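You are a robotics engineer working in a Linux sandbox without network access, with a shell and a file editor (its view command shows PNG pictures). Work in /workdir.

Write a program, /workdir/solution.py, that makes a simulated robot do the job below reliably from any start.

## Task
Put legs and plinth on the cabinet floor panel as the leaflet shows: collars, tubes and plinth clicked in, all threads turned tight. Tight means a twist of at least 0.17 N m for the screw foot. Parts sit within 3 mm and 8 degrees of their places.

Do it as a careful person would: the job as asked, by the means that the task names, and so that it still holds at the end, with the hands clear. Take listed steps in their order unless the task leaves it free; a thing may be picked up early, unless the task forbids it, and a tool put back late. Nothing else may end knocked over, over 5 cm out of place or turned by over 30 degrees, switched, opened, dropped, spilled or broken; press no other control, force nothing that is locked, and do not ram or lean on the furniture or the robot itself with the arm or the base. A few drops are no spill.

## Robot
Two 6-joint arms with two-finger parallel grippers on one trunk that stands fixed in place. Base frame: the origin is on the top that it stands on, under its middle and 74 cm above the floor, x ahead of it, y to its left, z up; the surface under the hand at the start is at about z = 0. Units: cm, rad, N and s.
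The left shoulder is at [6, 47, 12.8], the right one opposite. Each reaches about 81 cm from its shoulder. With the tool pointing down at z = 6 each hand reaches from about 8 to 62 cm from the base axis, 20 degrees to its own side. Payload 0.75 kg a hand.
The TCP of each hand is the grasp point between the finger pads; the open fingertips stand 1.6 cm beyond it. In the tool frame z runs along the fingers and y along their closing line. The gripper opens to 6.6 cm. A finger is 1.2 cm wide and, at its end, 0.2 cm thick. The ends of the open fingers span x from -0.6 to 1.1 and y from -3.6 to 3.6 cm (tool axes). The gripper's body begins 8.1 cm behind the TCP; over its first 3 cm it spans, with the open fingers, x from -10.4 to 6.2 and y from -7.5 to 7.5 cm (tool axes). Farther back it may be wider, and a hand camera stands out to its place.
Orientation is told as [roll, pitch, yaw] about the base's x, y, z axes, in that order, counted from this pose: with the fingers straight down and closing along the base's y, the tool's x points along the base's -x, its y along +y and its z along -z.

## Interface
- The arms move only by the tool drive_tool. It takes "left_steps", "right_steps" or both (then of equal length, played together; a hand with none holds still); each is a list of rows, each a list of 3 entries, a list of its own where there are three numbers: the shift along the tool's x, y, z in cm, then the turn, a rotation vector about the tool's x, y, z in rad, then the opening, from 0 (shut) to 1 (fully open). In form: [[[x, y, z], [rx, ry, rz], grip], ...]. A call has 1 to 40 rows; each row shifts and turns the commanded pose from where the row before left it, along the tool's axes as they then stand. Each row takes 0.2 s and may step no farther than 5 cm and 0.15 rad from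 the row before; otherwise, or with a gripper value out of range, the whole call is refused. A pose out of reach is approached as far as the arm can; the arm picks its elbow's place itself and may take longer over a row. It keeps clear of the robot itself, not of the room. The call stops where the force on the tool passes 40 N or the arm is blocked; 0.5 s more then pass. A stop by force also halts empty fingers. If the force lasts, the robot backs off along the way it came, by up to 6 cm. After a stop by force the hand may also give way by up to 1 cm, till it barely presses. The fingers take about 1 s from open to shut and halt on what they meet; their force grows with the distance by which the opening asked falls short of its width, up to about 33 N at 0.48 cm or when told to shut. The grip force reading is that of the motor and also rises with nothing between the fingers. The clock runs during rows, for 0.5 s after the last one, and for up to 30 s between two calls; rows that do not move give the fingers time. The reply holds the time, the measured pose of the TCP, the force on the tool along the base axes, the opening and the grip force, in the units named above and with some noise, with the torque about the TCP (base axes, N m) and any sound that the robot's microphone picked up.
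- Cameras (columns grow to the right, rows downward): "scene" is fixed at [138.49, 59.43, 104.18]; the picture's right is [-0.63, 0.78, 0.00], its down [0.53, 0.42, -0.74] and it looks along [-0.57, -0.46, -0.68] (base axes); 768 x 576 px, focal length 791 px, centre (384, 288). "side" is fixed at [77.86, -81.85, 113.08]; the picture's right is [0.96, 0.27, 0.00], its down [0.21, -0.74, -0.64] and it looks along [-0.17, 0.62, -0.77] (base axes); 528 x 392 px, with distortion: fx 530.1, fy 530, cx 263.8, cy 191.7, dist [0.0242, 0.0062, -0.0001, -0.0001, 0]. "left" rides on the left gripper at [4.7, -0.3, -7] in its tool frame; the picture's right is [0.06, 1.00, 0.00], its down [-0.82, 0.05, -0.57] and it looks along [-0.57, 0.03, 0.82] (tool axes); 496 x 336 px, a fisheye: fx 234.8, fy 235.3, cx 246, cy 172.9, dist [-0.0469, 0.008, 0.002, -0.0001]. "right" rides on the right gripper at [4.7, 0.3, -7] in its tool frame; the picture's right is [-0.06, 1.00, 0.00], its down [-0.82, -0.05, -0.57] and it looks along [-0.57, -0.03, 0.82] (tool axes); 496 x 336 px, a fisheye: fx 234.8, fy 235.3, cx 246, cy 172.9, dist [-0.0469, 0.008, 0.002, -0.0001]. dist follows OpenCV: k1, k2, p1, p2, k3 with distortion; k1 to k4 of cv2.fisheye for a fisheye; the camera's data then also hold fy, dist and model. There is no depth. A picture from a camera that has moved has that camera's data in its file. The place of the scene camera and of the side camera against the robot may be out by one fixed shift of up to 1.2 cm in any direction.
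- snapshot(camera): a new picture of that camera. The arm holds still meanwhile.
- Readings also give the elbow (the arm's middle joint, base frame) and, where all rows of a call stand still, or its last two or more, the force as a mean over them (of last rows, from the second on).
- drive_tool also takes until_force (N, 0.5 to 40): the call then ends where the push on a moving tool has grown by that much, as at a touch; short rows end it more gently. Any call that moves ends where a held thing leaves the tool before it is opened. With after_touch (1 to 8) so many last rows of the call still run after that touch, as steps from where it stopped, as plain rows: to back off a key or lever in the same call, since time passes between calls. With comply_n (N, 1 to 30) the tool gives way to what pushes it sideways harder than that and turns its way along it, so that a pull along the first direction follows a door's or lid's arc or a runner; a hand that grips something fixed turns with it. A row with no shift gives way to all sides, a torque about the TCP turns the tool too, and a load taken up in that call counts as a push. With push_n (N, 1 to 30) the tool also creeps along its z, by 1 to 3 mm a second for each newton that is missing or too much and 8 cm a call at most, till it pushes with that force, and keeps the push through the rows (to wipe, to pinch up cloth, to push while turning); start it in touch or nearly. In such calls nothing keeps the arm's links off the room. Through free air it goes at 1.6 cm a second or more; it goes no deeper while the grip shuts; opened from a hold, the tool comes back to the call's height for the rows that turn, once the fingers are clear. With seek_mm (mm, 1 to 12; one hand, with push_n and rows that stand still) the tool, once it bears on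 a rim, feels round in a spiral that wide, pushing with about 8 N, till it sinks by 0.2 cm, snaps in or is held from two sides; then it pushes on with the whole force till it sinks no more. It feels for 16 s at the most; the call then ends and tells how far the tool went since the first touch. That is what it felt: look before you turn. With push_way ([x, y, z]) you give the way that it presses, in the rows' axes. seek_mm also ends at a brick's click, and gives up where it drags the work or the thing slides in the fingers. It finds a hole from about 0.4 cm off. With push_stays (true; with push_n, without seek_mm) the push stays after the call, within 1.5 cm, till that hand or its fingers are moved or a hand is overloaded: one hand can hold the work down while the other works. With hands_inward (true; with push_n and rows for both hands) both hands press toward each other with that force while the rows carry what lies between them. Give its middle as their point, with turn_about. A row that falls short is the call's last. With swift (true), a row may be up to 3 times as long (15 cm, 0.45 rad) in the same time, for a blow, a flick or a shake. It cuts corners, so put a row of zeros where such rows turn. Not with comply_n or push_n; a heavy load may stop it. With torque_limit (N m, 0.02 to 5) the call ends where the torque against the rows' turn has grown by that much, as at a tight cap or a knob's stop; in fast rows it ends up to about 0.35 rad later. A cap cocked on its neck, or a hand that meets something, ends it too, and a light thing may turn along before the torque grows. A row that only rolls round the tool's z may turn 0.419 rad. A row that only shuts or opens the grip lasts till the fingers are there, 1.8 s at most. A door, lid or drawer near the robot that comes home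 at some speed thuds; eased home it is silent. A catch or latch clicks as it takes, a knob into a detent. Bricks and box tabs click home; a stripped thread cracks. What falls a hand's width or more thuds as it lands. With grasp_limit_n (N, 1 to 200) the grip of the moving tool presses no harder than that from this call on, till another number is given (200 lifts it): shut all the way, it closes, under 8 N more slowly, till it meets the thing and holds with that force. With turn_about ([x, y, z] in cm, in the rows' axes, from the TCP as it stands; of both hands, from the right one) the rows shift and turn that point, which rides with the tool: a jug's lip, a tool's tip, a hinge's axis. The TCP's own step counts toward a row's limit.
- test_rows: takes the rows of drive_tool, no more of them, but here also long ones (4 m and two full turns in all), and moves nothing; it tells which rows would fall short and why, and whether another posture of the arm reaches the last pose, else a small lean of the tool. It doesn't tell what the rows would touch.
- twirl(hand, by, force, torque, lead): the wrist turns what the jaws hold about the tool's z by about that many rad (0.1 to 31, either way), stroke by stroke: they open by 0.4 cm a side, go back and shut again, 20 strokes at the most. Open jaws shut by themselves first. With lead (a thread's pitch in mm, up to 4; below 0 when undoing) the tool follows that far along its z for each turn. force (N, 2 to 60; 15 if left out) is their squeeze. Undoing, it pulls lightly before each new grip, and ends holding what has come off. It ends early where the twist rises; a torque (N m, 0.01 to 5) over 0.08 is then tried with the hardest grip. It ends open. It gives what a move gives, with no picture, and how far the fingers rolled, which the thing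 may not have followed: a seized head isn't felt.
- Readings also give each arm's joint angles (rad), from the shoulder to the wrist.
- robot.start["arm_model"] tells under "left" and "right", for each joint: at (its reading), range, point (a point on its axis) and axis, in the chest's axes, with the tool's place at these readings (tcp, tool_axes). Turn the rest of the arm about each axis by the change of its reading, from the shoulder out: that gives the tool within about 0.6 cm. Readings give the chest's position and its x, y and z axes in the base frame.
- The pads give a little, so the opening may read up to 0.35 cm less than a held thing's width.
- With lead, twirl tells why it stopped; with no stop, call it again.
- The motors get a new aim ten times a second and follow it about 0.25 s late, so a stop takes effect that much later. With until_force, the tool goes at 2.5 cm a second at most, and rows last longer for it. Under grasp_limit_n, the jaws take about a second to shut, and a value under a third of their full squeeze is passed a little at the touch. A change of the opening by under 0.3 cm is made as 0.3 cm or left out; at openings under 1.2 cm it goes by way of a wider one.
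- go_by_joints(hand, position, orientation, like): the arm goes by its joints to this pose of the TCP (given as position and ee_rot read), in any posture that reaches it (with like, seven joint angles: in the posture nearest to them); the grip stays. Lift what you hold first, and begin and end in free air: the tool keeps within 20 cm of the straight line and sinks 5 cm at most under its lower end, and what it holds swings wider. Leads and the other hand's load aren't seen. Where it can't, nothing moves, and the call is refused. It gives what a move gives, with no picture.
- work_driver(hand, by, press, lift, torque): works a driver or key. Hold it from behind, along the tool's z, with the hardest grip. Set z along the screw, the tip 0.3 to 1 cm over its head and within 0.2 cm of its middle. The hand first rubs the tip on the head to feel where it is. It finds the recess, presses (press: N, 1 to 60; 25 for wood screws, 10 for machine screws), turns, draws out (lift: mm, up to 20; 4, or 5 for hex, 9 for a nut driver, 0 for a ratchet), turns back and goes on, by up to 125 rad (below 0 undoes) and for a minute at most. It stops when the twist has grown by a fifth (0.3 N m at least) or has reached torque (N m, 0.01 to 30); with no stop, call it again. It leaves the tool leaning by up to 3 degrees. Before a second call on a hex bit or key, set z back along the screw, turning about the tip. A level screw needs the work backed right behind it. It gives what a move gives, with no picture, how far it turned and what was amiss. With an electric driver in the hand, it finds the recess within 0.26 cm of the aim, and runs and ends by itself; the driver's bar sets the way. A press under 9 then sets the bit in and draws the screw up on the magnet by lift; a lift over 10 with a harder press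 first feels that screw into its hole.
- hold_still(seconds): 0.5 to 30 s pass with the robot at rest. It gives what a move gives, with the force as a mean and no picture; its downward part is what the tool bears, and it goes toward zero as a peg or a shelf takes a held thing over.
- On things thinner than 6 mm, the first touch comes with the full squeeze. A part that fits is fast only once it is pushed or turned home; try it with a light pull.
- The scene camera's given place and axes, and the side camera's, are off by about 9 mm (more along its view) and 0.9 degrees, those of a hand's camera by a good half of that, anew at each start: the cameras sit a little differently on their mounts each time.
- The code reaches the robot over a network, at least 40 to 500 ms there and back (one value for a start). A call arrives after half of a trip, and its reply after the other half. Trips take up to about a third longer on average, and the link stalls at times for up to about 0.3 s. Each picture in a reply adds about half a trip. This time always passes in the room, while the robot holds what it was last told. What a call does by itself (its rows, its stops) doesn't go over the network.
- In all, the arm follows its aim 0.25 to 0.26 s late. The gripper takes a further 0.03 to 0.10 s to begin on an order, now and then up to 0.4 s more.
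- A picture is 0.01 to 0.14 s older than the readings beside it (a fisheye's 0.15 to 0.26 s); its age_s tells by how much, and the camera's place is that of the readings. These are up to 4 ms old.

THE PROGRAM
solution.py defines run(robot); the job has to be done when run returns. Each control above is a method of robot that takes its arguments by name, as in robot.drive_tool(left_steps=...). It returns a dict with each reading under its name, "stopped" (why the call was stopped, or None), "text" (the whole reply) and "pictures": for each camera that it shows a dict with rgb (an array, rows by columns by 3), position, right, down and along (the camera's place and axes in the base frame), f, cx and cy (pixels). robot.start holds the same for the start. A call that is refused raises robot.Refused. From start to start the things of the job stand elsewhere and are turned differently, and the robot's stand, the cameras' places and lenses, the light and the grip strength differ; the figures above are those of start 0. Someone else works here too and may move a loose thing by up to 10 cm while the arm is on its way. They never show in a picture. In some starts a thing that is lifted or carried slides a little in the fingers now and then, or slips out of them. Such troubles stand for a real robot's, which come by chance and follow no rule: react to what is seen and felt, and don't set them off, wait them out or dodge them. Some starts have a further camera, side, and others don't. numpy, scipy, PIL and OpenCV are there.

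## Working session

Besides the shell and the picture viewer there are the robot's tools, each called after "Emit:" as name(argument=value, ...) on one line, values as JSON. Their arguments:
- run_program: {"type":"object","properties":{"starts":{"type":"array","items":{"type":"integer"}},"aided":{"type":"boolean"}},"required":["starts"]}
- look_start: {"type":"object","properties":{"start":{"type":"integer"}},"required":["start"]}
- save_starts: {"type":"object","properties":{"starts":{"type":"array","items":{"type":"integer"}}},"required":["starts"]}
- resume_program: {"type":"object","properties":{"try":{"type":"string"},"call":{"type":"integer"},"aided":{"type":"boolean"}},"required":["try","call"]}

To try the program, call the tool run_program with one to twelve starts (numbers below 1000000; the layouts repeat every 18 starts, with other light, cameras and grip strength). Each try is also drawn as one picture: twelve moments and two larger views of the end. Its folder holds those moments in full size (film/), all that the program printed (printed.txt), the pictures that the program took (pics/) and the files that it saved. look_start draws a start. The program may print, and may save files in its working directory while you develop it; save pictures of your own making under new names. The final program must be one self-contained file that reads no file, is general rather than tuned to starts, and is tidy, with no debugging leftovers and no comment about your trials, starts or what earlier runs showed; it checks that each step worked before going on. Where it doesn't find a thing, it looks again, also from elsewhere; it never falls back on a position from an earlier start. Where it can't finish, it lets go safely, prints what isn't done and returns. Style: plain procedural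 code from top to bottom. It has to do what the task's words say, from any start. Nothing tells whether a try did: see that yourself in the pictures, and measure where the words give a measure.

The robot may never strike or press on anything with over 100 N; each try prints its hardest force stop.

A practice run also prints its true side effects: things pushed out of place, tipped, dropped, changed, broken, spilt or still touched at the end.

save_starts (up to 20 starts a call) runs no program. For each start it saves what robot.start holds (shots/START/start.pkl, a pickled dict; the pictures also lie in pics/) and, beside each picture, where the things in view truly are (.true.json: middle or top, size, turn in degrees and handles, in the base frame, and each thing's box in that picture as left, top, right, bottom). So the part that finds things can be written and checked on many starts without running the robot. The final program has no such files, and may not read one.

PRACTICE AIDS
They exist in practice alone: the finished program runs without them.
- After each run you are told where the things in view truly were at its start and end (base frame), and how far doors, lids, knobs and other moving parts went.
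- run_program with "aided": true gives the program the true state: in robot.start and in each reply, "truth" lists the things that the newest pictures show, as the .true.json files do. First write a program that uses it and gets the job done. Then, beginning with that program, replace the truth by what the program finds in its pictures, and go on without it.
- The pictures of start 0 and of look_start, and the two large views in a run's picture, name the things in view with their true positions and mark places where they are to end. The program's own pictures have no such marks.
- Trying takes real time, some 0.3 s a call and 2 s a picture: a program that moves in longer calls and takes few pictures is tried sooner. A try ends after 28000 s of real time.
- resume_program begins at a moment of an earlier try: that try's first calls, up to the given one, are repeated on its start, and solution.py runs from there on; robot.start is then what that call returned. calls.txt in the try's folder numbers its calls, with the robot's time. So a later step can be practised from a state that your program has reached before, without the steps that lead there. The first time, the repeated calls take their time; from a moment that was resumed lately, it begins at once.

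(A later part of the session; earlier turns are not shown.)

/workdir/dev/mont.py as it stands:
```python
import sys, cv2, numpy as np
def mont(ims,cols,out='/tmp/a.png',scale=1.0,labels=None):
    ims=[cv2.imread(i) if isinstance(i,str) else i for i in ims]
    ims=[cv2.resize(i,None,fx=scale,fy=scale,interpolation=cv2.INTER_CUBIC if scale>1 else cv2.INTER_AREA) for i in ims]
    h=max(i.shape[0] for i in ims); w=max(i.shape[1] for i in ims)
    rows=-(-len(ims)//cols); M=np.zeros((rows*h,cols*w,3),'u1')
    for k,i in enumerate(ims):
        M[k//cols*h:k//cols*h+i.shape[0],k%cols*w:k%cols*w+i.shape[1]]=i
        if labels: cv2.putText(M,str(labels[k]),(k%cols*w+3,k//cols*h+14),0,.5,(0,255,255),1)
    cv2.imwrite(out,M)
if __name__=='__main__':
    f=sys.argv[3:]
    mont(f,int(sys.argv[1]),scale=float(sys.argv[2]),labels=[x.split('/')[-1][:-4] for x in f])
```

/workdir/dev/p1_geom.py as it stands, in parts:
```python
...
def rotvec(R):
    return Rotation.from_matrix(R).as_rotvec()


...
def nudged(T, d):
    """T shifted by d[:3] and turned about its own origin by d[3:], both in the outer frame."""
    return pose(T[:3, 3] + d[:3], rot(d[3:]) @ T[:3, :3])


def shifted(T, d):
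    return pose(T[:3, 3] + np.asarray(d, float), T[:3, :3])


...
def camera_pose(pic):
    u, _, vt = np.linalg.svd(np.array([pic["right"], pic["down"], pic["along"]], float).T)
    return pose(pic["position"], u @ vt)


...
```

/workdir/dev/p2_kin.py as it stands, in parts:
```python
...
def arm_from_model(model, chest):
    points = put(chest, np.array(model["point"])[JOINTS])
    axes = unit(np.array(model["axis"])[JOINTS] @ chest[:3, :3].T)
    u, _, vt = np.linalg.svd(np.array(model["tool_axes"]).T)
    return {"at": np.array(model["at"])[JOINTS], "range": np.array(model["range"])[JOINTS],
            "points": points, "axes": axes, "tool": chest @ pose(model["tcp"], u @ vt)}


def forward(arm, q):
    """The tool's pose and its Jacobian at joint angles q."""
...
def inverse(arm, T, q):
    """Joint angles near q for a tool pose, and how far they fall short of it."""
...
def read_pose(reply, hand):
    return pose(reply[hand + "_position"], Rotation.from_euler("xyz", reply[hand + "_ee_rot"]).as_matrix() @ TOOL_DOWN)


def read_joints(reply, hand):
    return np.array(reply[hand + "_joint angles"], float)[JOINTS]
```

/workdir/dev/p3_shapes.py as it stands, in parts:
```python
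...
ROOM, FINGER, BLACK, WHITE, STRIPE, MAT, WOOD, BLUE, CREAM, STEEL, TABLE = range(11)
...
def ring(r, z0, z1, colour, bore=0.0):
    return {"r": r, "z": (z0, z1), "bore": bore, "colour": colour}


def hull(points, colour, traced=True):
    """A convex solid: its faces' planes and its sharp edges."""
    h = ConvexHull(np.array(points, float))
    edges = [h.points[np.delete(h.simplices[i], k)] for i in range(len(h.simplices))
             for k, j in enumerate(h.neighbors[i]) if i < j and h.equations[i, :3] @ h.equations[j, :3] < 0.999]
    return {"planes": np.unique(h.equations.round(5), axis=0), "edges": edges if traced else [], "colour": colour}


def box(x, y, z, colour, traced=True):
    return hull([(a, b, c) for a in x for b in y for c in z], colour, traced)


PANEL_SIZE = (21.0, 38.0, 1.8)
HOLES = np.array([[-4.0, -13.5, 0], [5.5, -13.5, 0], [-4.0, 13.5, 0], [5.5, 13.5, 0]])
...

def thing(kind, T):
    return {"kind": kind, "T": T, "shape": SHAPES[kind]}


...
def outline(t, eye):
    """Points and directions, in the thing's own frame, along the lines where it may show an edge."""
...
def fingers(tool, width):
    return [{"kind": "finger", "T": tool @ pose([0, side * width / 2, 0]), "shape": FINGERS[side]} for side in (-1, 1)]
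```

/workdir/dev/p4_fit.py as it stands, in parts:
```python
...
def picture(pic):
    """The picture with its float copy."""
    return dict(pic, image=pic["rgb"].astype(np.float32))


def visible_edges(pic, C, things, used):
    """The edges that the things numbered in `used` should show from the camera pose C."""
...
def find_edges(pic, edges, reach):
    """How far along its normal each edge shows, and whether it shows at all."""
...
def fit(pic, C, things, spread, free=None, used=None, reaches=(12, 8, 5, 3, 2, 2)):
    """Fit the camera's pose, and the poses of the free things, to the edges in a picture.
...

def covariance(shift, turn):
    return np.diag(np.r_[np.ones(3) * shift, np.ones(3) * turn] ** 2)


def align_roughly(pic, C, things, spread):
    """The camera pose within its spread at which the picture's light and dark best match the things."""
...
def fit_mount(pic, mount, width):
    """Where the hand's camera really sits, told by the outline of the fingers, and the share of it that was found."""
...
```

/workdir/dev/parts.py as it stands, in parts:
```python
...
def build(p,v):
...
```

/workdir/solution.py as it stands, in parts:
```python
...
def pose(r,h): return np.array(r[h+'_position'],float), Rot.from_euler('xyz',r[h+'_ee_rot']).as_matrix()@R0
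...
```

View /tmp/a.png

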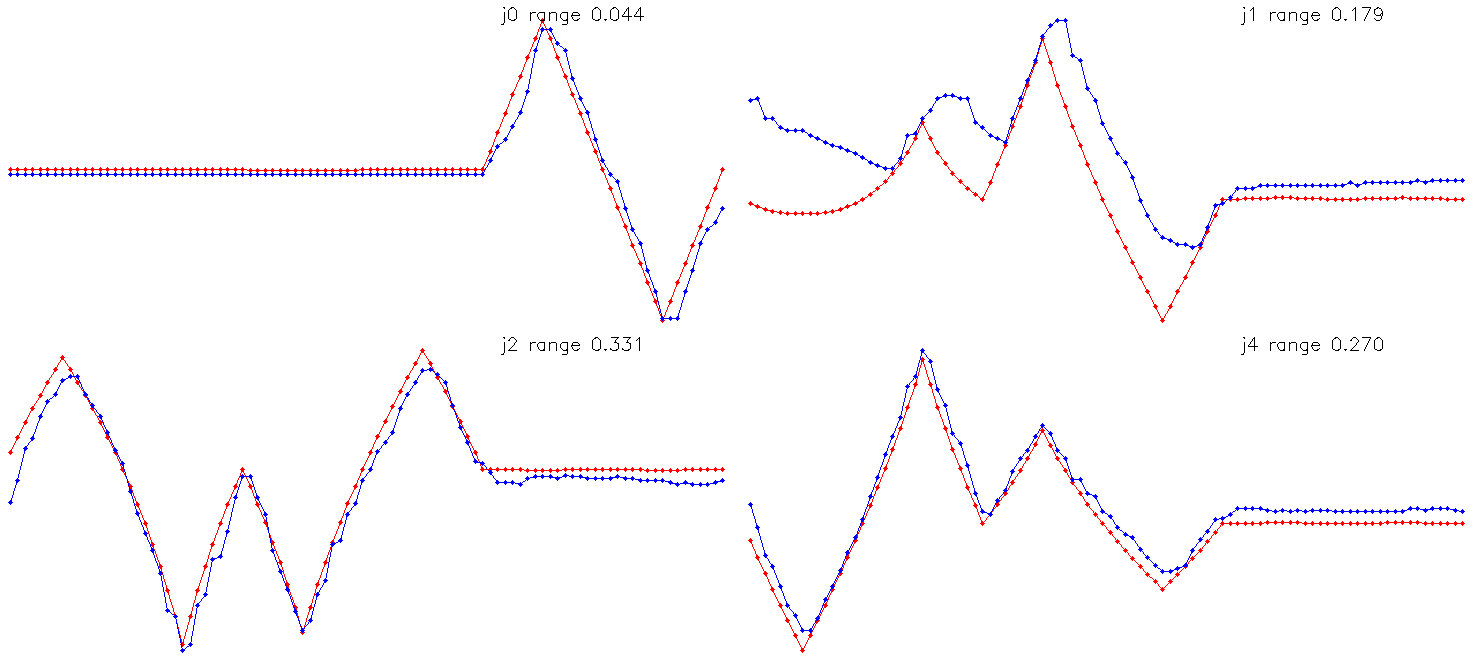

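```bash
cd /workdir; python3 - <<'EOF'
import re
s=open('dev/p3_shapes.py').read()
a=s.index('PANEL_SIZE'); b=s.index('def thing(')
s=s[:a]+'''# The panel's frame: origin in the middle of its upper face, -x toward the edge marked for the plinth.
HOLES = np.array([[-3.5, -13.5, 0], [6.0, -13.5, 0], [-3.5, 13.5, 0], [6.0, 13.5, 0]])
HOLE_RADIUS = 1.72
STRIPE_X = (-9.8, -8.4)
STRIPE_Y = 18.7
PANEL_TOP = 2.7
MAT_TOP = 0.9

# Every part's origin is the middle of its underside.
SHAPES = {
    "panel": [dict(box((-10.5, 10.5), (-19, 19), (-1.8, 0), WOOD), face=True)],
    "board": [box((-19.7, 11.3), (-40, 40), (-2.7, -2.0), WOOD), box((-19.48, 11.08), (-39.78, 39.78), (-2.6, -1.8), MAT),
              box((-28, 13), (-46, 43), (-3, -2.7), TABLE, False)]
             + [box((-18.2, -4.0), (y - 2, y + 2), (-1.8, -0.4), WOOD) for y in (26.2, 35.2)]
             + [box(x, (y - 1.5, y + 1.5), (-1.8, 0.4), WOOD) for y in (-8, 8) for x in ((-19.3, -17.93), (-16.67, -15.3))],
    "collar": [ring(1.66, 0, 1.0, BLACK), ring(2.79, 1.0, 1.38, BLACK), ring(2.13, 1.38, 3.36, BLACK)],
    "tube": [ring(1.665, 0, 8.14, BLACK)],
    "foot": [ring(1.17, 0, 2.9, BLACK), ring(2.55, 2.9, 4.0, BLACK)],
    "clip": [ring(2.24, 0, 1.6, CREAM, 1.75), box((-4.2, -2.6), (-0.8, 0.8), (0, 1.6), CREAM),
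             box((-2.6, -2.1), (-0.55, 0.55), (0, 1.6), CREAM)],
    "plinth": [box((-0.6, 0.6), (-19, 19), (0, 9.2), BLUE)]
              + [box(x, (y - w, y + w), z, STEEL) for y in (-13.5, 13.5)
                 for x, w, z in (((0.6, 0.7), 1.2, (3.6, 6.2)), ((0.7, 2.6), 0.5, (4.1, 4.6)), ((1.85, 2.55), 0.35, (2.7, 4.1)))],
}


'''+s[b:]
s+='''

def surface_points(points, step):
    """Points about `step` apart on the faces of the convex hull of some points."""
    h = ConvexHull(np.array(points, float))
    out = []
    for a, b, c in h.points[h.simplices]:
        n = int(max(np.linalg.norm(b - a), np.linalg.norm(c - a), np.linalg.norm(c - b)) / step) + 1
        out += [a + (b - a) * i / n + (c - a) * j / n for i in range(n + 1) for j in range(n + 1 - i)]
    out = np.array(out)
    return out[np.unique(np.round(out / step), axis=0, return_index=True)[1]]


def box_points(x, y, z, step):
    return surface_points([(a, b, c) for a in x for b in y for c in z], step)


BLADE_POINTS = surface_points([(x, y, 1.63) for x in (-0.2, 0.85) for y in (0, 0.25)]
                              + [(x, y, -3) for x in (-1.8, 1.8) for y in (0.4, 2.2)], 0.7)
HEEL_POINTS = box_points((-2.6, 2.6), (0.4, 3.8), (-8.1, -3.6), 1.4)
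BODY_POINTS = np.vstack([box_points((-3.5, 2.7), (-7.5, 7.5), (-13, -8.1), 1.6), box_points((2.7, 6.2), (-1.8, 1.8), (-10, -5.8), 1.2),
                         box_points((-10.4, -3.5), (-2.5, 2.5), (-14, -8.1), 2.0), box_points((-3.5, 3.5), (-3.5, 3.5), (-23, -13), 2.5)])


def hand_points(width, blades=True):
    finger = (np.vstack([BLADE_POINTS, HEEL_POINTS]) if blades else HEEL_POINTS) + [0, width / 2, 0]
    return np.vstack([finger, finger * [1, -1, 1], BODY_POINTS])


def distance(things, P):
    """How far each point is from the nearest of the things; less than zero inside."""
    least = np.full(P.shape[:-1], 1e3)
    for t in things:
        p = (P - t["T"][:3, 3]) @ t["T"][:3, :3]
        for s in t["shape"]:
            if "planes" in s:
                d = np.maximum(s["low"] - p, p - s["high"])
            else:
                d = np.stack([np.hypot(p[..., 0], p[..., 1]) - s["r"], np.maximum(s["z"][0] - p[..., 2], p[..., 2] - s["z"][1])], -1)
            least = np.minimum(least, np.sqrt((np.maximum(d, 0) ** 2).sum(-1)) + np.minimum(d.max(-1), 0))
    return least
'''
s=s.replace('''"edges": edges if traced else [], "colour": colour}''','''"edges": edges if traced else [], "colour": colour,
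            "low": h.min_bound, "high": h.max_bound}''')
open('dev/p3_shapes.py','w').write(s)
EOF
cat > dev/p5_arm.py <<'EOF'

# ---------------------------------------------------------------- knowing where a hand really is

HANDS = ("left", "right")
FULL_WIDTH = 6.6
# What is unknown of an arm: its joints' offsets, a nudge of its base and a nudge of its tool.
ARM_SPREAD = np.r_[0.015, 0.025, 0.04, 0.06, 0.06, 0.06, [1.5] * 3, 0.008, 0.008, 0.02, [0.3] * 3, [0.015] * 3]


def corrected_model(model, errors):
    base = nudged(pose(model["points"][1]), errors[6:12]) @ pose(-model["points"][1])
    return {"at": model["at"] - errors[:6], "range": model["range"], "points": put(base, model["points"]),
            "axes": model["axes"] @ base[:3, :3].T, "tool": base @ model["tool"] @ pose(errors[12:15], rot(errors[15:]))}


def new_arm(start, hand):
    model = arm_from_model(start["arm_model"][hand], pose(start["chest position"], np.array(start["chest axes"], float).T))
    q = inverse(model, read_pose(start, hand), read_joints(start, hand))[0]
    mount = inv(read_pose(start, hand)) @ camera_pose(start["pictures"][hand])
    return {"hand": hand, "model": model, "real": model, "errors": np.zeros(18), "doubt": np.diag(ARM_SPREAD ** 2),
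            "q": q, "aim": q, "q_seen": q, "told_mount": mount, "mount": mount, "width": start[hand + "_width"],
            "grip": 1.0, "held": None, "in_hand": None}


def tool_pose(arm):
    return forward(arm["real"], arm["q"])[0]


def note(job, reply):
    """Take over the readings of a reply."""
    for arm in job["arms"].values():
        arm["q"] = inverse(arm["model"], read_pose(reply, arm["hand"]), read_joints(reply, arm["hand"]))[0]
        arm["width"] = reply[arm["hand"] + "_width"]
        if arm["held"] is not None:
            arm["held"]["T"] = tool_pose(arm) @ arm["in_hand"]
    job["clicks"] += reply["text"].lower().count("click")
    return reply


def camera_slopes(arm):
    C = tool_pose(arm) @ arm["mount"]
    return np.stack([gap(forward(corrected_model(arm["model"], arm["errors"] + 1e-4 * e), arm["q"])[0] @ arm["mount"], C) * 1e4
                     for e in np.eye(18)], 1)


def snapshot(job, camera):
    return picture(job["robot"].snapshot(camera=camera)["pictures"][camera])


def look(job, arm, learn=True):
    """Take a picture with the hand's camera and fit the hand's pose and the loose things to it."""
    pic = snapshot(job, arm["hand"])
    arm["q"] = inverse(arm["model"], camera_pose(pic) @ inv(arm["told_mount"]), arm["q"])[0]
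    moved = min(1.0, np.linalg.norm(arm["q"] - arm["q_seen"]))
    arm["doubt"][12:, 12:] += covariance(0.05, 0.002) * (moved + 0.05)
    arm["q_seen"] = arm["q"]
    H = camera_slopes(arm)
    spread = H @ arm["doubt"] @ H.T + (covariance(0.02, 0.001) if learn else covariance(0.3, 0.015))
    guess = tool_pose(arm) @ arm["mount"]
    if arm["held"] is not None:
        arm["held"]["T"] = tool_pose(arm) @ arm["in_hand"]
    things = job["things"] + fingers(tool_pose(arm), arm["width"])
    used = [k for k, t in enumerate(job["things"]) if not t.get("held")]
    C, reaches = guess, (6, 4, 3, 2, 2)
    if np.trace(spread[3:, 3:]) > 0.015 ** 2:
        C, reaches = align_roughly(pic, guess, things, spread), (12, 8, 5, 3, 2, 2)
        things = job["things"] + fingers(C @ inv(arm["mount"]), arm["width"])
    free = {k: things[k]["spread"] for k in used if "spread" in things[k]}
    C, after, seen = fit(pic, C, things, spread, free, used, reaches)
    for j, k in enumerate(free):
        things[k]["spread"] = after[6 + 6 * j:12 + 6 * j, 6 + 6 * j:12 + 6 * j] + covariance([0.03, 0.03, 1e-3], [1e-4, 1e-4, 0.003])
    if learn:
        gain = arm["doubt"] @ H.T @ np.linalg.inv(spread)
        arm["errors"] = arm["errors"] + gain @ gap(C, guess)
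        arm["doubt"] = arm["doubt"] - gain @ (spread - after[:6, :6]) @ gain.T
        arm["real"] = corrected_model(arm["model"], arm["errors"])
    trace("look", arm, pic, C, things, seen, gap(C, guess))
    return pic, C, seen


def look_at_held(job, arm, pic, C, spread):
    """Fit the held part's place in the hand. Returns the share of its outline that was found."""
    tool = C @ inv(arm["mount"])
    held = arm["held"]
    held["T"] = tool @ arm["in_hand"]
    things = job["things"] + fingers(tool, arm["width"])
    k = next(k for k, t in enumerate(things) if t is held)
    _, _, seen = fit(pic, C, things, covariance(1e-3, 1e-4), {k: spread}, [k], (20, 14, 9, 6, 4, 3, 2, 2))
    change = gap(held["T"], tool @ arm["in_hand"])
    arm["in_hand"] = inv(tool) @ held["T"]
    trace("held", arm, pic, C, things, seen, change)
    return seen[k, 1] / max(seen[k, 0], 1)


# ---------------------------------------------------------------- moving

def drive(job, arm, aims, rest=0, pace=1.0, **options):
    """Take the commanded pose through the given joint angles, with `rest` still rows at the end."""
    rows, T = [], forward(arm["model"], arm["aim"])[0]
    for aim in aims:
        start = arm["aim"]
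        d = gap(forward(arm["model"], aim)[0], T)
        n = int(max(np.linalg.norm(d[:3]) / 3.0, np.linalg.norm(d[3:]) / 0.11, np.abs(aim - start).max() / 0.11) / pace) + 1
        for i in range(1, n + 1):
            step = inv(T) @ forward(arm["model"], start + (aim - start) * i / n)[0]
            rows.append([step[:3, 3].tolist(), rotvec(step[:3, :3]).tolist(), arm["grip"]])
            T = T @ step
        arm["aim"] = aim
    rows += [[[0, 0, 0], [0, 0, 0], arm["grip"]]] * rest
    for i in range(0, len(rows), 40):
        reply = note(job, job["robot"].drive_tool(**{arm["hand"] + "_steps": rows[i:i + 40]}, **options))
        trace("drive", arm, reply)
        if reply["stopped"]:
            arm["aim"] = arm["q"]
            break
    return reply


def set_grip(job, arm, width, rest=2, **options):
    arm["grip"] = float(np.clip(width / FULL_WIDTH, 0, 1))
    return drive(job, arm, [], rest, **options)


def shoulder_sag(arm, q):
    """How far the shoulder stays behind its aim while it lifts the arm."""
    T = forward(arm["model"], q)[0]
    wrist = T[:3, 3] - 16 * T[:3, 2] - arm["model"]["points"][1]
    return float(np.interp(np.hypot(wrist[0], wrist[1]), [20, 38, 48, 57], [0.008, 0.02, 0.03, 0.04]))


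def leading(arm, q, q_before):
    """The aim that brings the arm from q_before to q against the shoulder's friction."""
    lifting = np.clip((q_before[1] - q[1]) / 0.01, -1, 1)
    return q - np.array([0, shoulder_sag(arm, q) * (0.45 + 0.55 * lifting), 0, 0.005, 0.006, 0])


def follow(job, arm, qs, rest=0, pace=1.0):
    """Go through the given joint angles."""
    return drive(job, arm, [leading(arm, q, before) for q, before in zip(qs, [arm["q"]] + list(qs))], rest, pace)


def solve(arm, T, near=None):
    return inverse(arm["real"], T, arm["q"] if near is None else near)[0]


def line_to(arm, T, step=1.0):
    """Joint angles along the straight line from the tool's pose to T."""
    now, q, qs = tool_pose(arm), arm["q"], []
    d = gap(T, now)
    n = int(max(np.linalg.norm(d[:3]) / step, np.linalg.norm(d[3:]) / 0.1)) + 1
    for i in range(1, n + 1):
        q = solve(arm, nudged(now, d * i / n), q)
        qs.append(q)
    return qs


def settle(job, arm, T, across=0.05, height=0.15, tries=8):
    """Correct the aim until the tool is at T. Returns what is left of the way."""
    for _ in range(tries):
        e = gap(T, tool_pose(arm))
        if np.hypot(e[0], e[1]) < across and abs(e[2]) < height and np.linalg.norm(e[3:]) < 0.02:
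            break
        aim = inverse(arm["model"], nudged(forward(arm["model"], arm["aim"])[0], 0.9 * e), arm["aim"])[0]
        drive(job, arm, [aim], 1)
        trace("settle", arm, e, gap(T, tool_pose(arm)))
    return gap(T, tool_pose(arm))


def approach(azimuth, tilt):
    """The tool's axes when it points down and, by `tilt`, toward `azimuth`, with the fingers closing level."""
    return Rotation.from_euler("ZY", [azimuth, -tilt]).as_matrix() @ TOOL_DOWN


def bearing(arm, p):
    d = np.asarray(p)[:2] - arm["real"]["points"][1][:2]
    return np.arctan2(d[1], d[0])


def stretch(arm, T):
    """The distance from the shoulder to the wrist with the tool at T."""
    wrist = put(inv(arm["real"]["tool"]), arm["real"]["points"][4])
    return np.linalg.norm(T[..., :3, :3] @ wrist + T[..., :3, 3] - arm["real"]["points"][1], axis=-1)


def held_points(arm):
    if arm["held"] is None:
        return np.zeros((0, 3))
    return put(arm["in_hand"], outline(arm["held"], np.array([0, 0, 1e3]))[::4, :3])


def obstacles(job, *but):
    return [t for t in job["things"] if not t.get("held") and not any(t is b for b in but)]


def path_clearance(job, arm, qs):
    points = np.vstack([hand_points(max(arm["width"], arm["grip"] * FULL_WIDTH)), held_points(arm)])
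    steps = [qs[0]] + [a + (b - a) * f for a, b in zip(qs, qs[1:])
                       for f in np.linspace(0, 1, int(np.abs(b - a).max() / 0.05) + 2)[1:]]
    P = np.array([put(forward(arm["real"], q)[0], points) for q in steps])
    return distance(obstacles(job), P).min(1)


def travel(job, arm, T, rest=1, margin=2.5):
    """Go to T by the joints, raising the arm on the way as far as is needed to stay clear."""
    start, goal = arm["q"], solve(arm, T)
    margin = min(margin, path_clearance(job, arm, [start])[0] - 0.3, path_clearance(job, arm, [goal])[0] - 0.3)
    for lift in np.arange(0, 0.46, 0.05):
        up = np.array([0, -lift, 0, 0, 0, 0])
        qs = [start + up, goal + up, goal] if lift else [goal]
        if path_clearance(job, arm, [start] + qs).min() > margin:
            break
    return follow(job, arm, qs, rest)
EOF
sed -i 's/def covariance(shift, turn):/def covariance(shift, turn):/' dev/p4_fit.py
cat > dev/devtools.py <<'EOF'

# ---- development only
import pickle, os, time
np.set_printoptions(precision=2, suppress=True, linewidth=200)
LOG = {"n": 0, "t": 0, "verbose": 1, "calls": 0}
def overlay(pic,C,things,used=None,s=2):
    im=cv2.resize((255*(pic['rgb'][...,::-1]/255.)**.75).astype('u1'),None,fx=s,fy=s,interpolation=cv2.INTER_CUBIC).copy()
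    used=[k for k,t in enumerate(things) if t['kind']!='finger'] if used is None else used
    e=visible_edges(pic,C,things,used)
    if len(e['uv'])==0: return im
    off,f=find_edges(pic,e,2)
    for uv,o,ff in zip(e['uv'],off,f):
        cv2.rectangle(im,tuple(np.floor((uv+.5)*s-.5).astype(int)),tuple(np.floor((uv+.5)*s+.5).astype(int)),(0,255,0) if ff and abs(o)<1 else (0,0,255),-1)
    return im
def sixs(g): return f"{g[:3]} {np.round(np.degrees(g[3:]),1)}"
def trace(what, arm, *a):
    if what in ("look", "held"):
        pic, C, things, seen, g = a
        LOG["n"] += 1
        os.makedirs("ov", exist_ok=True)
        cv2.imwrite(f"ov/{LOG['n']:03d}_{what}.jpg", overlay(pic, C, things))
        pickle.dump(({k: v for k, v in pic.items() if k != "image"}, C, [{k: v for k, v in t.items() if k != "shape"} for t in things],
                     {k: v for k, v in arm.items() if k != "held"} if arm else None), open(f"ov/{LOG['n']:03d}.pkl", "wb"))
        print(f"  {what} #{LOG['n']} t={LOG['t']} seen {seen.sum(0).round()} change {sixs(g)}")
    elif what == "drive":
        r = a[0]; LOG["t"] = r["t"]
        extra = [l for l in r["text"].split("\n") if not l.startswith(("left_", "right_", "chest", "t:", "left joints", "right joints"))]
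        if extra or r["stopped"] or LOG["verbose"] > 1:
            print("  drive t", r["t"], tool_pose(arm)[:3, 3], "F", r[arm["hand"] + "_ft_force"], "w", arm["width"], r["stopped"], extra)
    elif what == "settle":
        if LOG["verbose"]: print("    settle", a[0][:3], "->", sixs(a[1]))
    else:
        print(" ", what, *a)
def true_world():
    K=pose([59.2,5.5,2.7])
    w=[thing('panel',K),thing('board',K)]
    for p in [(66.7,-20.5),(58.9,-29.5),(51.1,-20.5),(43.3,-29.5)]: w.append(thing('collar',pose([*p,.9])))
    for p in [(66.7,-29.5),(58.9,-20.5),(51.1,-29.5),(43.3,-20.5)]: w.append(thing('tube',pose([*p,.9])))
    for p in [(52.5,31.7),(43.8,31.7),(52.5,40.7),(43.8,40.7)]: w.append(thing('foot',pose([*p,.9])))
    for p in [(64.5,31.7),(64.5,40.7)]: w.append(thing('clip',pose([*p,.9])))
    w.append(thing('plinth',pose([41.9,5.5,.9])))
    return w
def truth(job, kind=None, cam="scene"):
    r = job["robot"].snapshot(camera=cam)
    for t in r.get("truth", []):
        if kind is None or kind in t["name"]: print("   TRUTH", t["name"], t["centre"], "yaw", t["yaw"], "tilt", t["tilt"])
def checkpoint(job, name):
    r = job["robot"].hold_still(seconds=0.5); note(job, r)
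    pickle.dump({k: v for k, v in job.items() if k != "robot"}, open(f"cp_{name}.pkl", "wb"))
    print("CHECKPOINT", name, "t", r["t"])
def restore(robot, path):
    job = pickle.load(open(path, "rb")); job["robot"] = robot
    for t in job["things"]: t["shape"] = SHAPES[t["kind"]]
    note(job, robot.start)
    return job
EOF
cat > dev/build.sh <<'EOF'
#!/bin/bash
# usage: build.sh experiment.py  -> solution.py with the development helpers
cd /workdir; cat dev/p[0-9]*.py dev/devtools.py $1 > solution.py; python3 -c "import ast;ast.parse(open('solution.py').read())"
EOF
chmod +x dev/build.sh
cat > dev/e1.py <<'EOF'
def run(robot):
    job = {"robot": robot, "clicks": 0, "arms": {h: new_arm(robot.start, h) for h in HANDS}, "things": true_world()}
    L, R = job["arms"]["left"], job["arms"]["right"]
    for arm in (L, R):
        arm["mount"], share = fit_mount(picture(robot.start["pictures"][arm["hand"]]), arm["mount"], arm["width"])
        print("mount", share, sixs(gap(arm["mount"], arm["told_mount"])))
    travel(job, L, pose([42, 32, 24], approach(-0.4, 0)))
    for p, t in (([44, -25, 22], 0), ([54, -12, 16], .35), ([60, -8, 12], .7)):
        travel(job, R, pose(p, approach(bearing(R, p), t)), 2); look(job, R)
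    part = job["things"][5]
    tilt = 0.70
    pad = np.array([0.3, 0, 0.8])
    def at(p, az): return pose(p, approach(az, tilt)) @ pose(-pad)
    G = at(part["T"][:3, 3] + [0, 0, 2.75], 0.6)
    print("clear", distance(obstacles(job, part), put(G, hand_points(6.6))).min())
    travel(job, R, shifted(G, [0, 0, 7]), 2); look(job, R)
    follow(job, R, line_to(R, shifted(G, [0, 0, 2.5])), 1); settle(job, R, shifted(G, [0, 0, 2.5]), .1, .3); look(job, R)
    follow(job, R, line_to(R, G), 1); settle(job, R, G); look(job, R)
    r = set_grip(job, R, 0, 4); print("width", R["width"], r["right_gripper_force"], sixs(gap(tool_pose(R), G)))
    R["held"] = part; part["held"] = True; R["in_hand"] = inv(tool_pose(R)) @ part["T"]
    follow(job, R, line_to(R, shifted(G, [0, 0, 9])), 1)
    hole = put(job["things"][0]["T"], HOLES[1]); az = bearing(R, hole)
    def over(h):
        T = pose(hole + [0, 0, h], rot([0, 0, az - 0.6])) @ inv(R["in_hand"]); return T
    travel(job, R, over(4), 2); settle(job, R, over(4), .2, .5)
    pic, C, _ = look(job, R); print("share", look_at_held(job, R, pic, C, covariance(.3, [.1, .1, 1e-3])), part["T"][:3, 3]); truth(job, "collar")
    follow(job, R, line_to(R, over(.8)), 1); settle(job, R, over(.8))
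    pic, C, _ = look(job, R); print("share", look_at_held(job, R, pic, C, covariance(.3, [.1, .1, 1e-3])), part["T"][:3, 3], part["T"][:3, 2])
    settle(job, R, over(.5))
    checkpoint(job, "a")
    LOG["verbose"] = 2
    way = (-UP @ tool_pose(R)[:3, :3]).tolist()
    for f in (5, 12, 20, 30):
        r = drive(job, R, [], 8, push_n=f, push_way=way); print(f, part["T"][:3, 3], R["q"])
        pic, C, _ = look(job, R, False); look_at_held(job, R, pic, C, covariance(.3, [.1, .1, 1e-3])); print(part["T"][:3, 3], part["T"][:3, 2])
    print(r["text"])
    truth(job, "collar")
EOF
dev/build.sh dev/e1.py
```

```text
(no output)
```

Emit:
run_program(starts=[12], aided=true)

```text
start 12: the program ran to its end; ended at 76 s after 49 calls; force stops 1, the hardest at 40 N; side effects: leg seat3 is still touched; picture: runs/006_start12/film.png
truly, at the start (base frame, cm): plinth clip middle [63.5, 31.7, 1.7], turned 90.0 degrees; plinth clip middle [63.5, 40.7, 1.7], turned 90.0 degrees; leg collar middle [66.7, -20.5, 2.6], turned 90.0 degrees; leg tube middle [66.7, -29.5, 5.0], turned 90.0 degrees; screw foot middle [52.5, 31.7, 3.0], turned 90.0 degrees; leg collar middle [58.9, -29.5, 2.6], turned 90.0 degrees; leg tube middle [58.9, -20.5, 5.0], turned 90.0 degrees; screw foot middle [43.8, 31.7, 3.0], turned 90.0 degrees; leg collar middle [51.1, -20.5, 2.6], turned 90.0 degrees; leg tube middle [51.1, -29.5, 5.0], turned 90.0 degrees; screw foot middle [52.5, 40.7, 3.0], turned 90.0 degrees; leg collar middle [43.3, -29.5, 2.6], turned 90.0 degrees; leg tube middle [43.3, -20.5, 5.0], turned 90.0 degrees; screw foot middle [43.8, 40.7, 3.0], turned 90.0 degrees; plinth middle [42.9, 5.5, 5.5], turned 90.0 degrees; leg leaflet middle [22.9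, 2.3, 13.3], turned 89.0 degrees
truly, at the end (base frame, cm): plinth clip middle [63.5, 31.7, 1.7], turned 90.0 degrees; plinth clip middle [63.5, 40.7, 1.7], turned 90.0 degrees; leg collar middle [66.7, -20.5, 2.6], turned 90.0 degrees; leg tube middle [66.7, -29.5, 5.0], turned 90.0 degrees; screw foot middle [52.5, 31.7, 3.0], turned 90.0 degrees; leg collar middle [58.9, -29.5, 2.6], turned 90.0 degrees; leg tube middle [58.9, -20.5, 5.0], turned 90.0 degrees; screw foot middle [43.8, 31.7, 3.0], turned 90.0 degrees; leg collar middle [51.1, -20.5, 2.6], turned 90.0 degrees; leg tube middle [51.1, -29.5, 5.0], turned 90.0 degrees; screw foot middle [52.5, 40.7, 3.0], turned 90.0 degrees; leg collar middle [67.1, -6.8, 4.4], turned 89.0 degrees; leg tube middle [43.3, -20.5, 5.0], turned 90.0 degrees; screw foot middle [43.8, 40.7, 3.0], turned 90.0 degrees; plinth middle [42.9, 5.5, 5.5], turned 90.0 degrees; cabinet floor panel middle [59.2, 5.5, 1.8], turned 90.0 degrees
12 [66.22 -7.26  2.65] [ 0.58  0.94  0.79  0.03  0.62 -0.08]
  look #13 t=68.2 seen [77. 54.] change [ 0.03 -0.03  0.05] [-0.  -0.  -0.1]
  held #14 t=68.2 seen [71. 48.] change [-0.03 -0.02  0.01] [-0.3  0.6  0. ]
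[66.22 -7.35  2.71] [-0.05 -0.03  1.  ]
  drive t 71.4 [66.28 -7.24  5.92] F [4.5, 3.2, 22.0] w 4.18 None []
20 [66.84 -6.86  2.55] [ 0.58  0.95  0.8   0.03  0.57 -0.09]
  look #15 t=71.4 seen [85. 51.] change [-0.04 -0.06  0.09] [-0.  -0.1  0. ]
  held #16 t=71.4 seen [74. 48.] change [-0.19 -0.13  0.07] [-2.7  3.9 -0. ]
[66.58 -7.1   2.71] [-0.01 -0.01  1.  ]
  drive t 74.5 [66.77 -6.95  5.9 ] F [6.4, 3.7, 1.6] w 4.18 stopped in row 7 (right hand): the force on the tool passed its limit at 40 N (the readings are from after the stop); the commanded pose is now the measured one ['stops so far: 1, the hardest at 40 N', 'stopped in row 7 (right hand): the force on the tool passed its limit at 40 N (the readings are from after the stop); the commanded pose is now the measured one']
30 [67.25 -6.64  2.62] [ 0.58  0.96  0.8   0.04  0.52 -0.09]
  look #17 t=74.5 seen [87. 47.] change [ 0.01 -0.08 -0.03] [ 0.  -0.2  0. ]
  held #18 t=74.5 seen [62. 46.] change [-0.1  -0.06  0.09] [-1.1  1.7 -0. ]
[67.15 -6.79  2.69] [-0.01 -0.01  1.  ]
t: 74.5
left_position: [41.96, 32.25, 24.58]
left_ee_rot: [-0.009, -0.028, -0.395]
left_ft_force: [3.9, -0.8, 3.2]
left_mean force: [1.8, -0.94, 0.27]
left_moment: [0.13, 0.29, 0.04]
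left_width: 6.6
left_gripper_force: 0.0
left_joint angles: [0.384, 0.082, 0.0, 1.41, 0.009, 1.621, -0.01]
left_elbow: [13.81, 43.8, 42.2]
right_position: [66.62, -6.96, 6.49]
right_ee_rot: [-0.056, -0.861, 0.676]
right_ft_force: [6.4, 3.7, 1.6]
right_mean force: [-13.94, -8.14, 23.76]
right_moment: [-0.2, 0.32, 0.02]
right_width: 4.18
right_gripper_force: 33.0
right_joint angles: [0.579, 0.963, 0.0, 0.794, 0.035, 0.524, -0.094]
right_elbow: [29.51, -31.69, 24.99]
right joints allow a turn about the tool's z of: [3.142, -2.967]
chest position: [0.01, -0.0, 12.81]
chest axes: [[1.0, 0.0, 0.0001], [0.0, 1.0, 0.0], [-0.0001, 0.0, 1.0]]
stops so far: 1, the hardest at 40 N
stopped in row 7 (right hand): the force on the tool passed its limit at 40 N (the readings are from after the stop); the commanded pose is now the measured one
   TRUTH leg collar [66.7, -20.5, 2.6] yaw 90.0 tilt 0
   TRUTH leg collar [58.9, -29.5, 2.6] yaw 90.0 tilt 0
   TRUTH leg collar [51.1, -20.5, 2.6] yaw 90.0 tilt 0
   TRUTH leg collar [67.1, -6.8, 4.4] yaw 89.0 tilt 0
```

```bash
cd /workdir; head -60 runs/006_start12/printed.txt | cut -c1-200; python3 dev/mont.py 3 0.5 runs/006_start12/ov/0{04,05,06,08,10,12}*.jpg
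```

```text
mount 0.9285714285714286 [ 0.49 -0.11 -0.39] [ 0.1 -0.1 -0.1]
mount 0.9285714285714286 [-0.06 -0.06 -0.18] [-0.  -0.2 -0. ]
  look #1 t=5.8 seen [509. 476.] change [0.08 0.17 0.2 ] [-1.7  1.  -4.1]
  look #2 t=9.4 seen [461. 411.] change [-0.14  0.14 -0.08] [ 0.1  0.1 -0. ]
  look #3 t=12.4 seen [243. 215.] change [ 0.06 -0.01 -0.  ] [-0.  -0.1  0.1]
clear 1.7608612565731445
  look #4 t=17.5 seen [492. 387.] change [-0.09 -0.01 -0.2 ] [0.2 0.  0.1]
    settle [-0.28 -0.07 -0.64] -> [-0.11  0.08 -0.01] [ 0.3  0.2 -0. ]
    settle [-0.11  0.08 -0.01] -> [ 0.05 -0.05  0.09] [-0.3 -0.  -0. ]
  look #5 t=22.8 seen [434. 303.] change [ 0.02 -0.07 -0.03] [-0.  0.  0.]
    settle [-0.26 -0.16 -0.69] -> [-0.1  -0.14 -0.06] [-0.2  0.6 -0.4]
    settle [-0.1  -0.14 -0.06] -> [0.15 0.06 0.23] [ 0.3 -0.4  0.1]
    settle [0.15 0.06 0.23] -> [0.21 0.16 0.3 ] [ 0.6 -0.6  0. ]
    settle [0.21 0.16 0.3 ] -> [0.05 0.   0.12] [-0.1 -0.1 -0. ]
  look #6 t=30.8 seen [345. 239.] change [-0.06 -0.03 -0.05] [-0.1  0.1  0.1]
width 4.18 33.1 [-0.02  0.03 -0.07] [ 0.2  0.2 -0.2]
  look #7 t=42.3 seen [178. 149.] change [0.02 0.06 0.03] [-0.1 -0.1 -0.2]
  held #8 t=42.3 seen [68. 67.] change [0.04 0.08 0.05] [ 0.1 -0.4  0. ]
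share 0.9852941176470589 [65.4  -7.95  6.54]
   TRUTH leg collar [66.7, -20.5, 2.6] yaw 90.0 tilt 0
   TRUTH leg collar [58.9, -29.5, 2.6] yaw 90.0 tilt 0
   TRUTH leg collar [51.1, -20.5, 2.6] yaw 90.0 tilt 0
   TRUTH leg collar [65.4, -8.0, 8.2] yaw 89.0 tilt 0
    settle [-0.13 -0.08  0.02] -> [ 0.08 -0.24  0.08] [-0.1 -0.3 -0.3]
    settle [ 0.08 -0.24  0.08] -> [0.   0.02 0.35] [ 0.  -0.5 -0. ]
    settle [0.   0.02 0.35] -> [0.05 0.09 0.79] [ 0.2 -0.5 -0.1]
    settle [0.05 0.09 0.79] -> [0.05 0.21 0.78] [ 0.6 -0.3  0.3]
    settle [0.05 0.21 0.78] -> [-0.01 -0.   -0.07] [ 0.2 -0.1 -0.2]
  look #9 t=51.3 seen [106.  78.] change [ 0.    0.   -0.02] [-0. -0. -0.]
  held #10 t=51.3 seen [71. 57.] change [ 0.  0. -0.] [ 0.1 -0.1 -0. ]
share 0.8028169014084507 [65.19 -8.06  3.55] [0. 0. 1.]
    settle [ 0.01  0.05 -0.36] -> [-0.06 -0.02 -0.47] [ 0.   0.2 -0.2]
    settle [-0.06 -0.02 -0.47] -> [-0.12 -0.05 -0.17] [-0.4  0.4  0.3]
    settle [-0.12 -0.05 -0.17] -> [-0.13  0.   -0.14] [-0.3  0.4  0.3]
    settle [-0.13  0.   -0.14] -> [ 0.05  0.05 -0.03] [ 0.1 -0.1 -0.1]
    settle [ 0.05  0.05 -0.03] -> [ 0.06  0.04 -0.05] [ 0.1 -0.1 -0.1]
    settle [ 0.06  0.04 -0.05] -> [ 0.07  0.04 -0.07] [ 0.1 -0.1 -0.1]
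    settle [ 0.07  0.04 -0.07] -> [ 0.07 -0.01 -0.11] [-0.  -0.1  0. ]
    settle [ 0.07 -0.01 -0.11] -> [-0.07 -0.09 -0.6 ] [-0.4  0.3 -0.1]
CHECKPOINT a t 62.6
  drive t 64.9 [65.3  -7.93  6.56] F [2.1, 2.4, 5.2] w 4.18 None []
5 [65.67 -7.67  3.14] [ 0.58  0.93  0.78  0.03  0.68 -0.08]
  look #11 t=64.9 seen [96. 71.] change [ 0.06 -0.03  0.03] [ 0.1 -0.1 -0.1]
  held #12 t=64.9 seen [71. 52.] change [ 0.01  0.   -0.  ] [ 0.1  0.1 -0. ]
[65.68 -7.71  3.1 ] [-0.03 -0.02  1.  ]
  drive t 68.2 [65.74 -7.58  6.05] F [2.7, 2.7, 14.6] w 4.18 None []
12 [66.22 -7.26  2.65] [ 0.58  0.94  0.79  0.03  0.62 -0.08]
  look #13 t=68.2 seen [77. 54.] change [ 0.03 -0.03  0.05] [-0.  -0.  -0.1]
  held #14 t=68.2 seen [71. 48.] change [-0.03 -0.02  0.01] [-0.3  0.6  0. ]
[66.22 -7.35  2.71] [-0.05 -0.03  1.  ]
  drive t 71.4 [66.28 -7.24  5.92] F [4.5, 3.2, 22.0] w 4.18 None []
20 [66.84 -6.86  2.55] [ 0.58  0.95  0.8   0.03  0.57 -0.09]
  look #15 t=71.4 seen [85. 51.] change [-0.04 -0.06  0.09] [-0.  -0.1  0. ]
  held #16 t=71.4 seen [74. 48.] change [-0.19 -0.13  0.07] [-2.7  3.9 -0. ]
[66.58 -7.1   2.71] [-0.01 -0.01  1.  ]
  drive t 74.5 [66.77 -6.95  5.9 ] F [6.4, 3.7, 1.6] w 4.18 stopped in row 7 (right hand): the force on the tool passed its limit at 40 N (the readings are from after the stop); the commanded pose is 
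30 [67.25 -6.64  2.62] [ 0.58  0.96  0.8   0.04  0.52 -0.09]
  look #17 t=74.5 seen [87. 47.] change [ 0.01 -0.08 -0.03] [ 0.  -0.2  0. ]
  held #18 t=74.5 seen [62. 46.] change [-0.1  -0.06  0.09] [-1.1  1.7 -0. ]
[67.15 -6.79  2.69] [-0.01 -0.01  1.  ]
```

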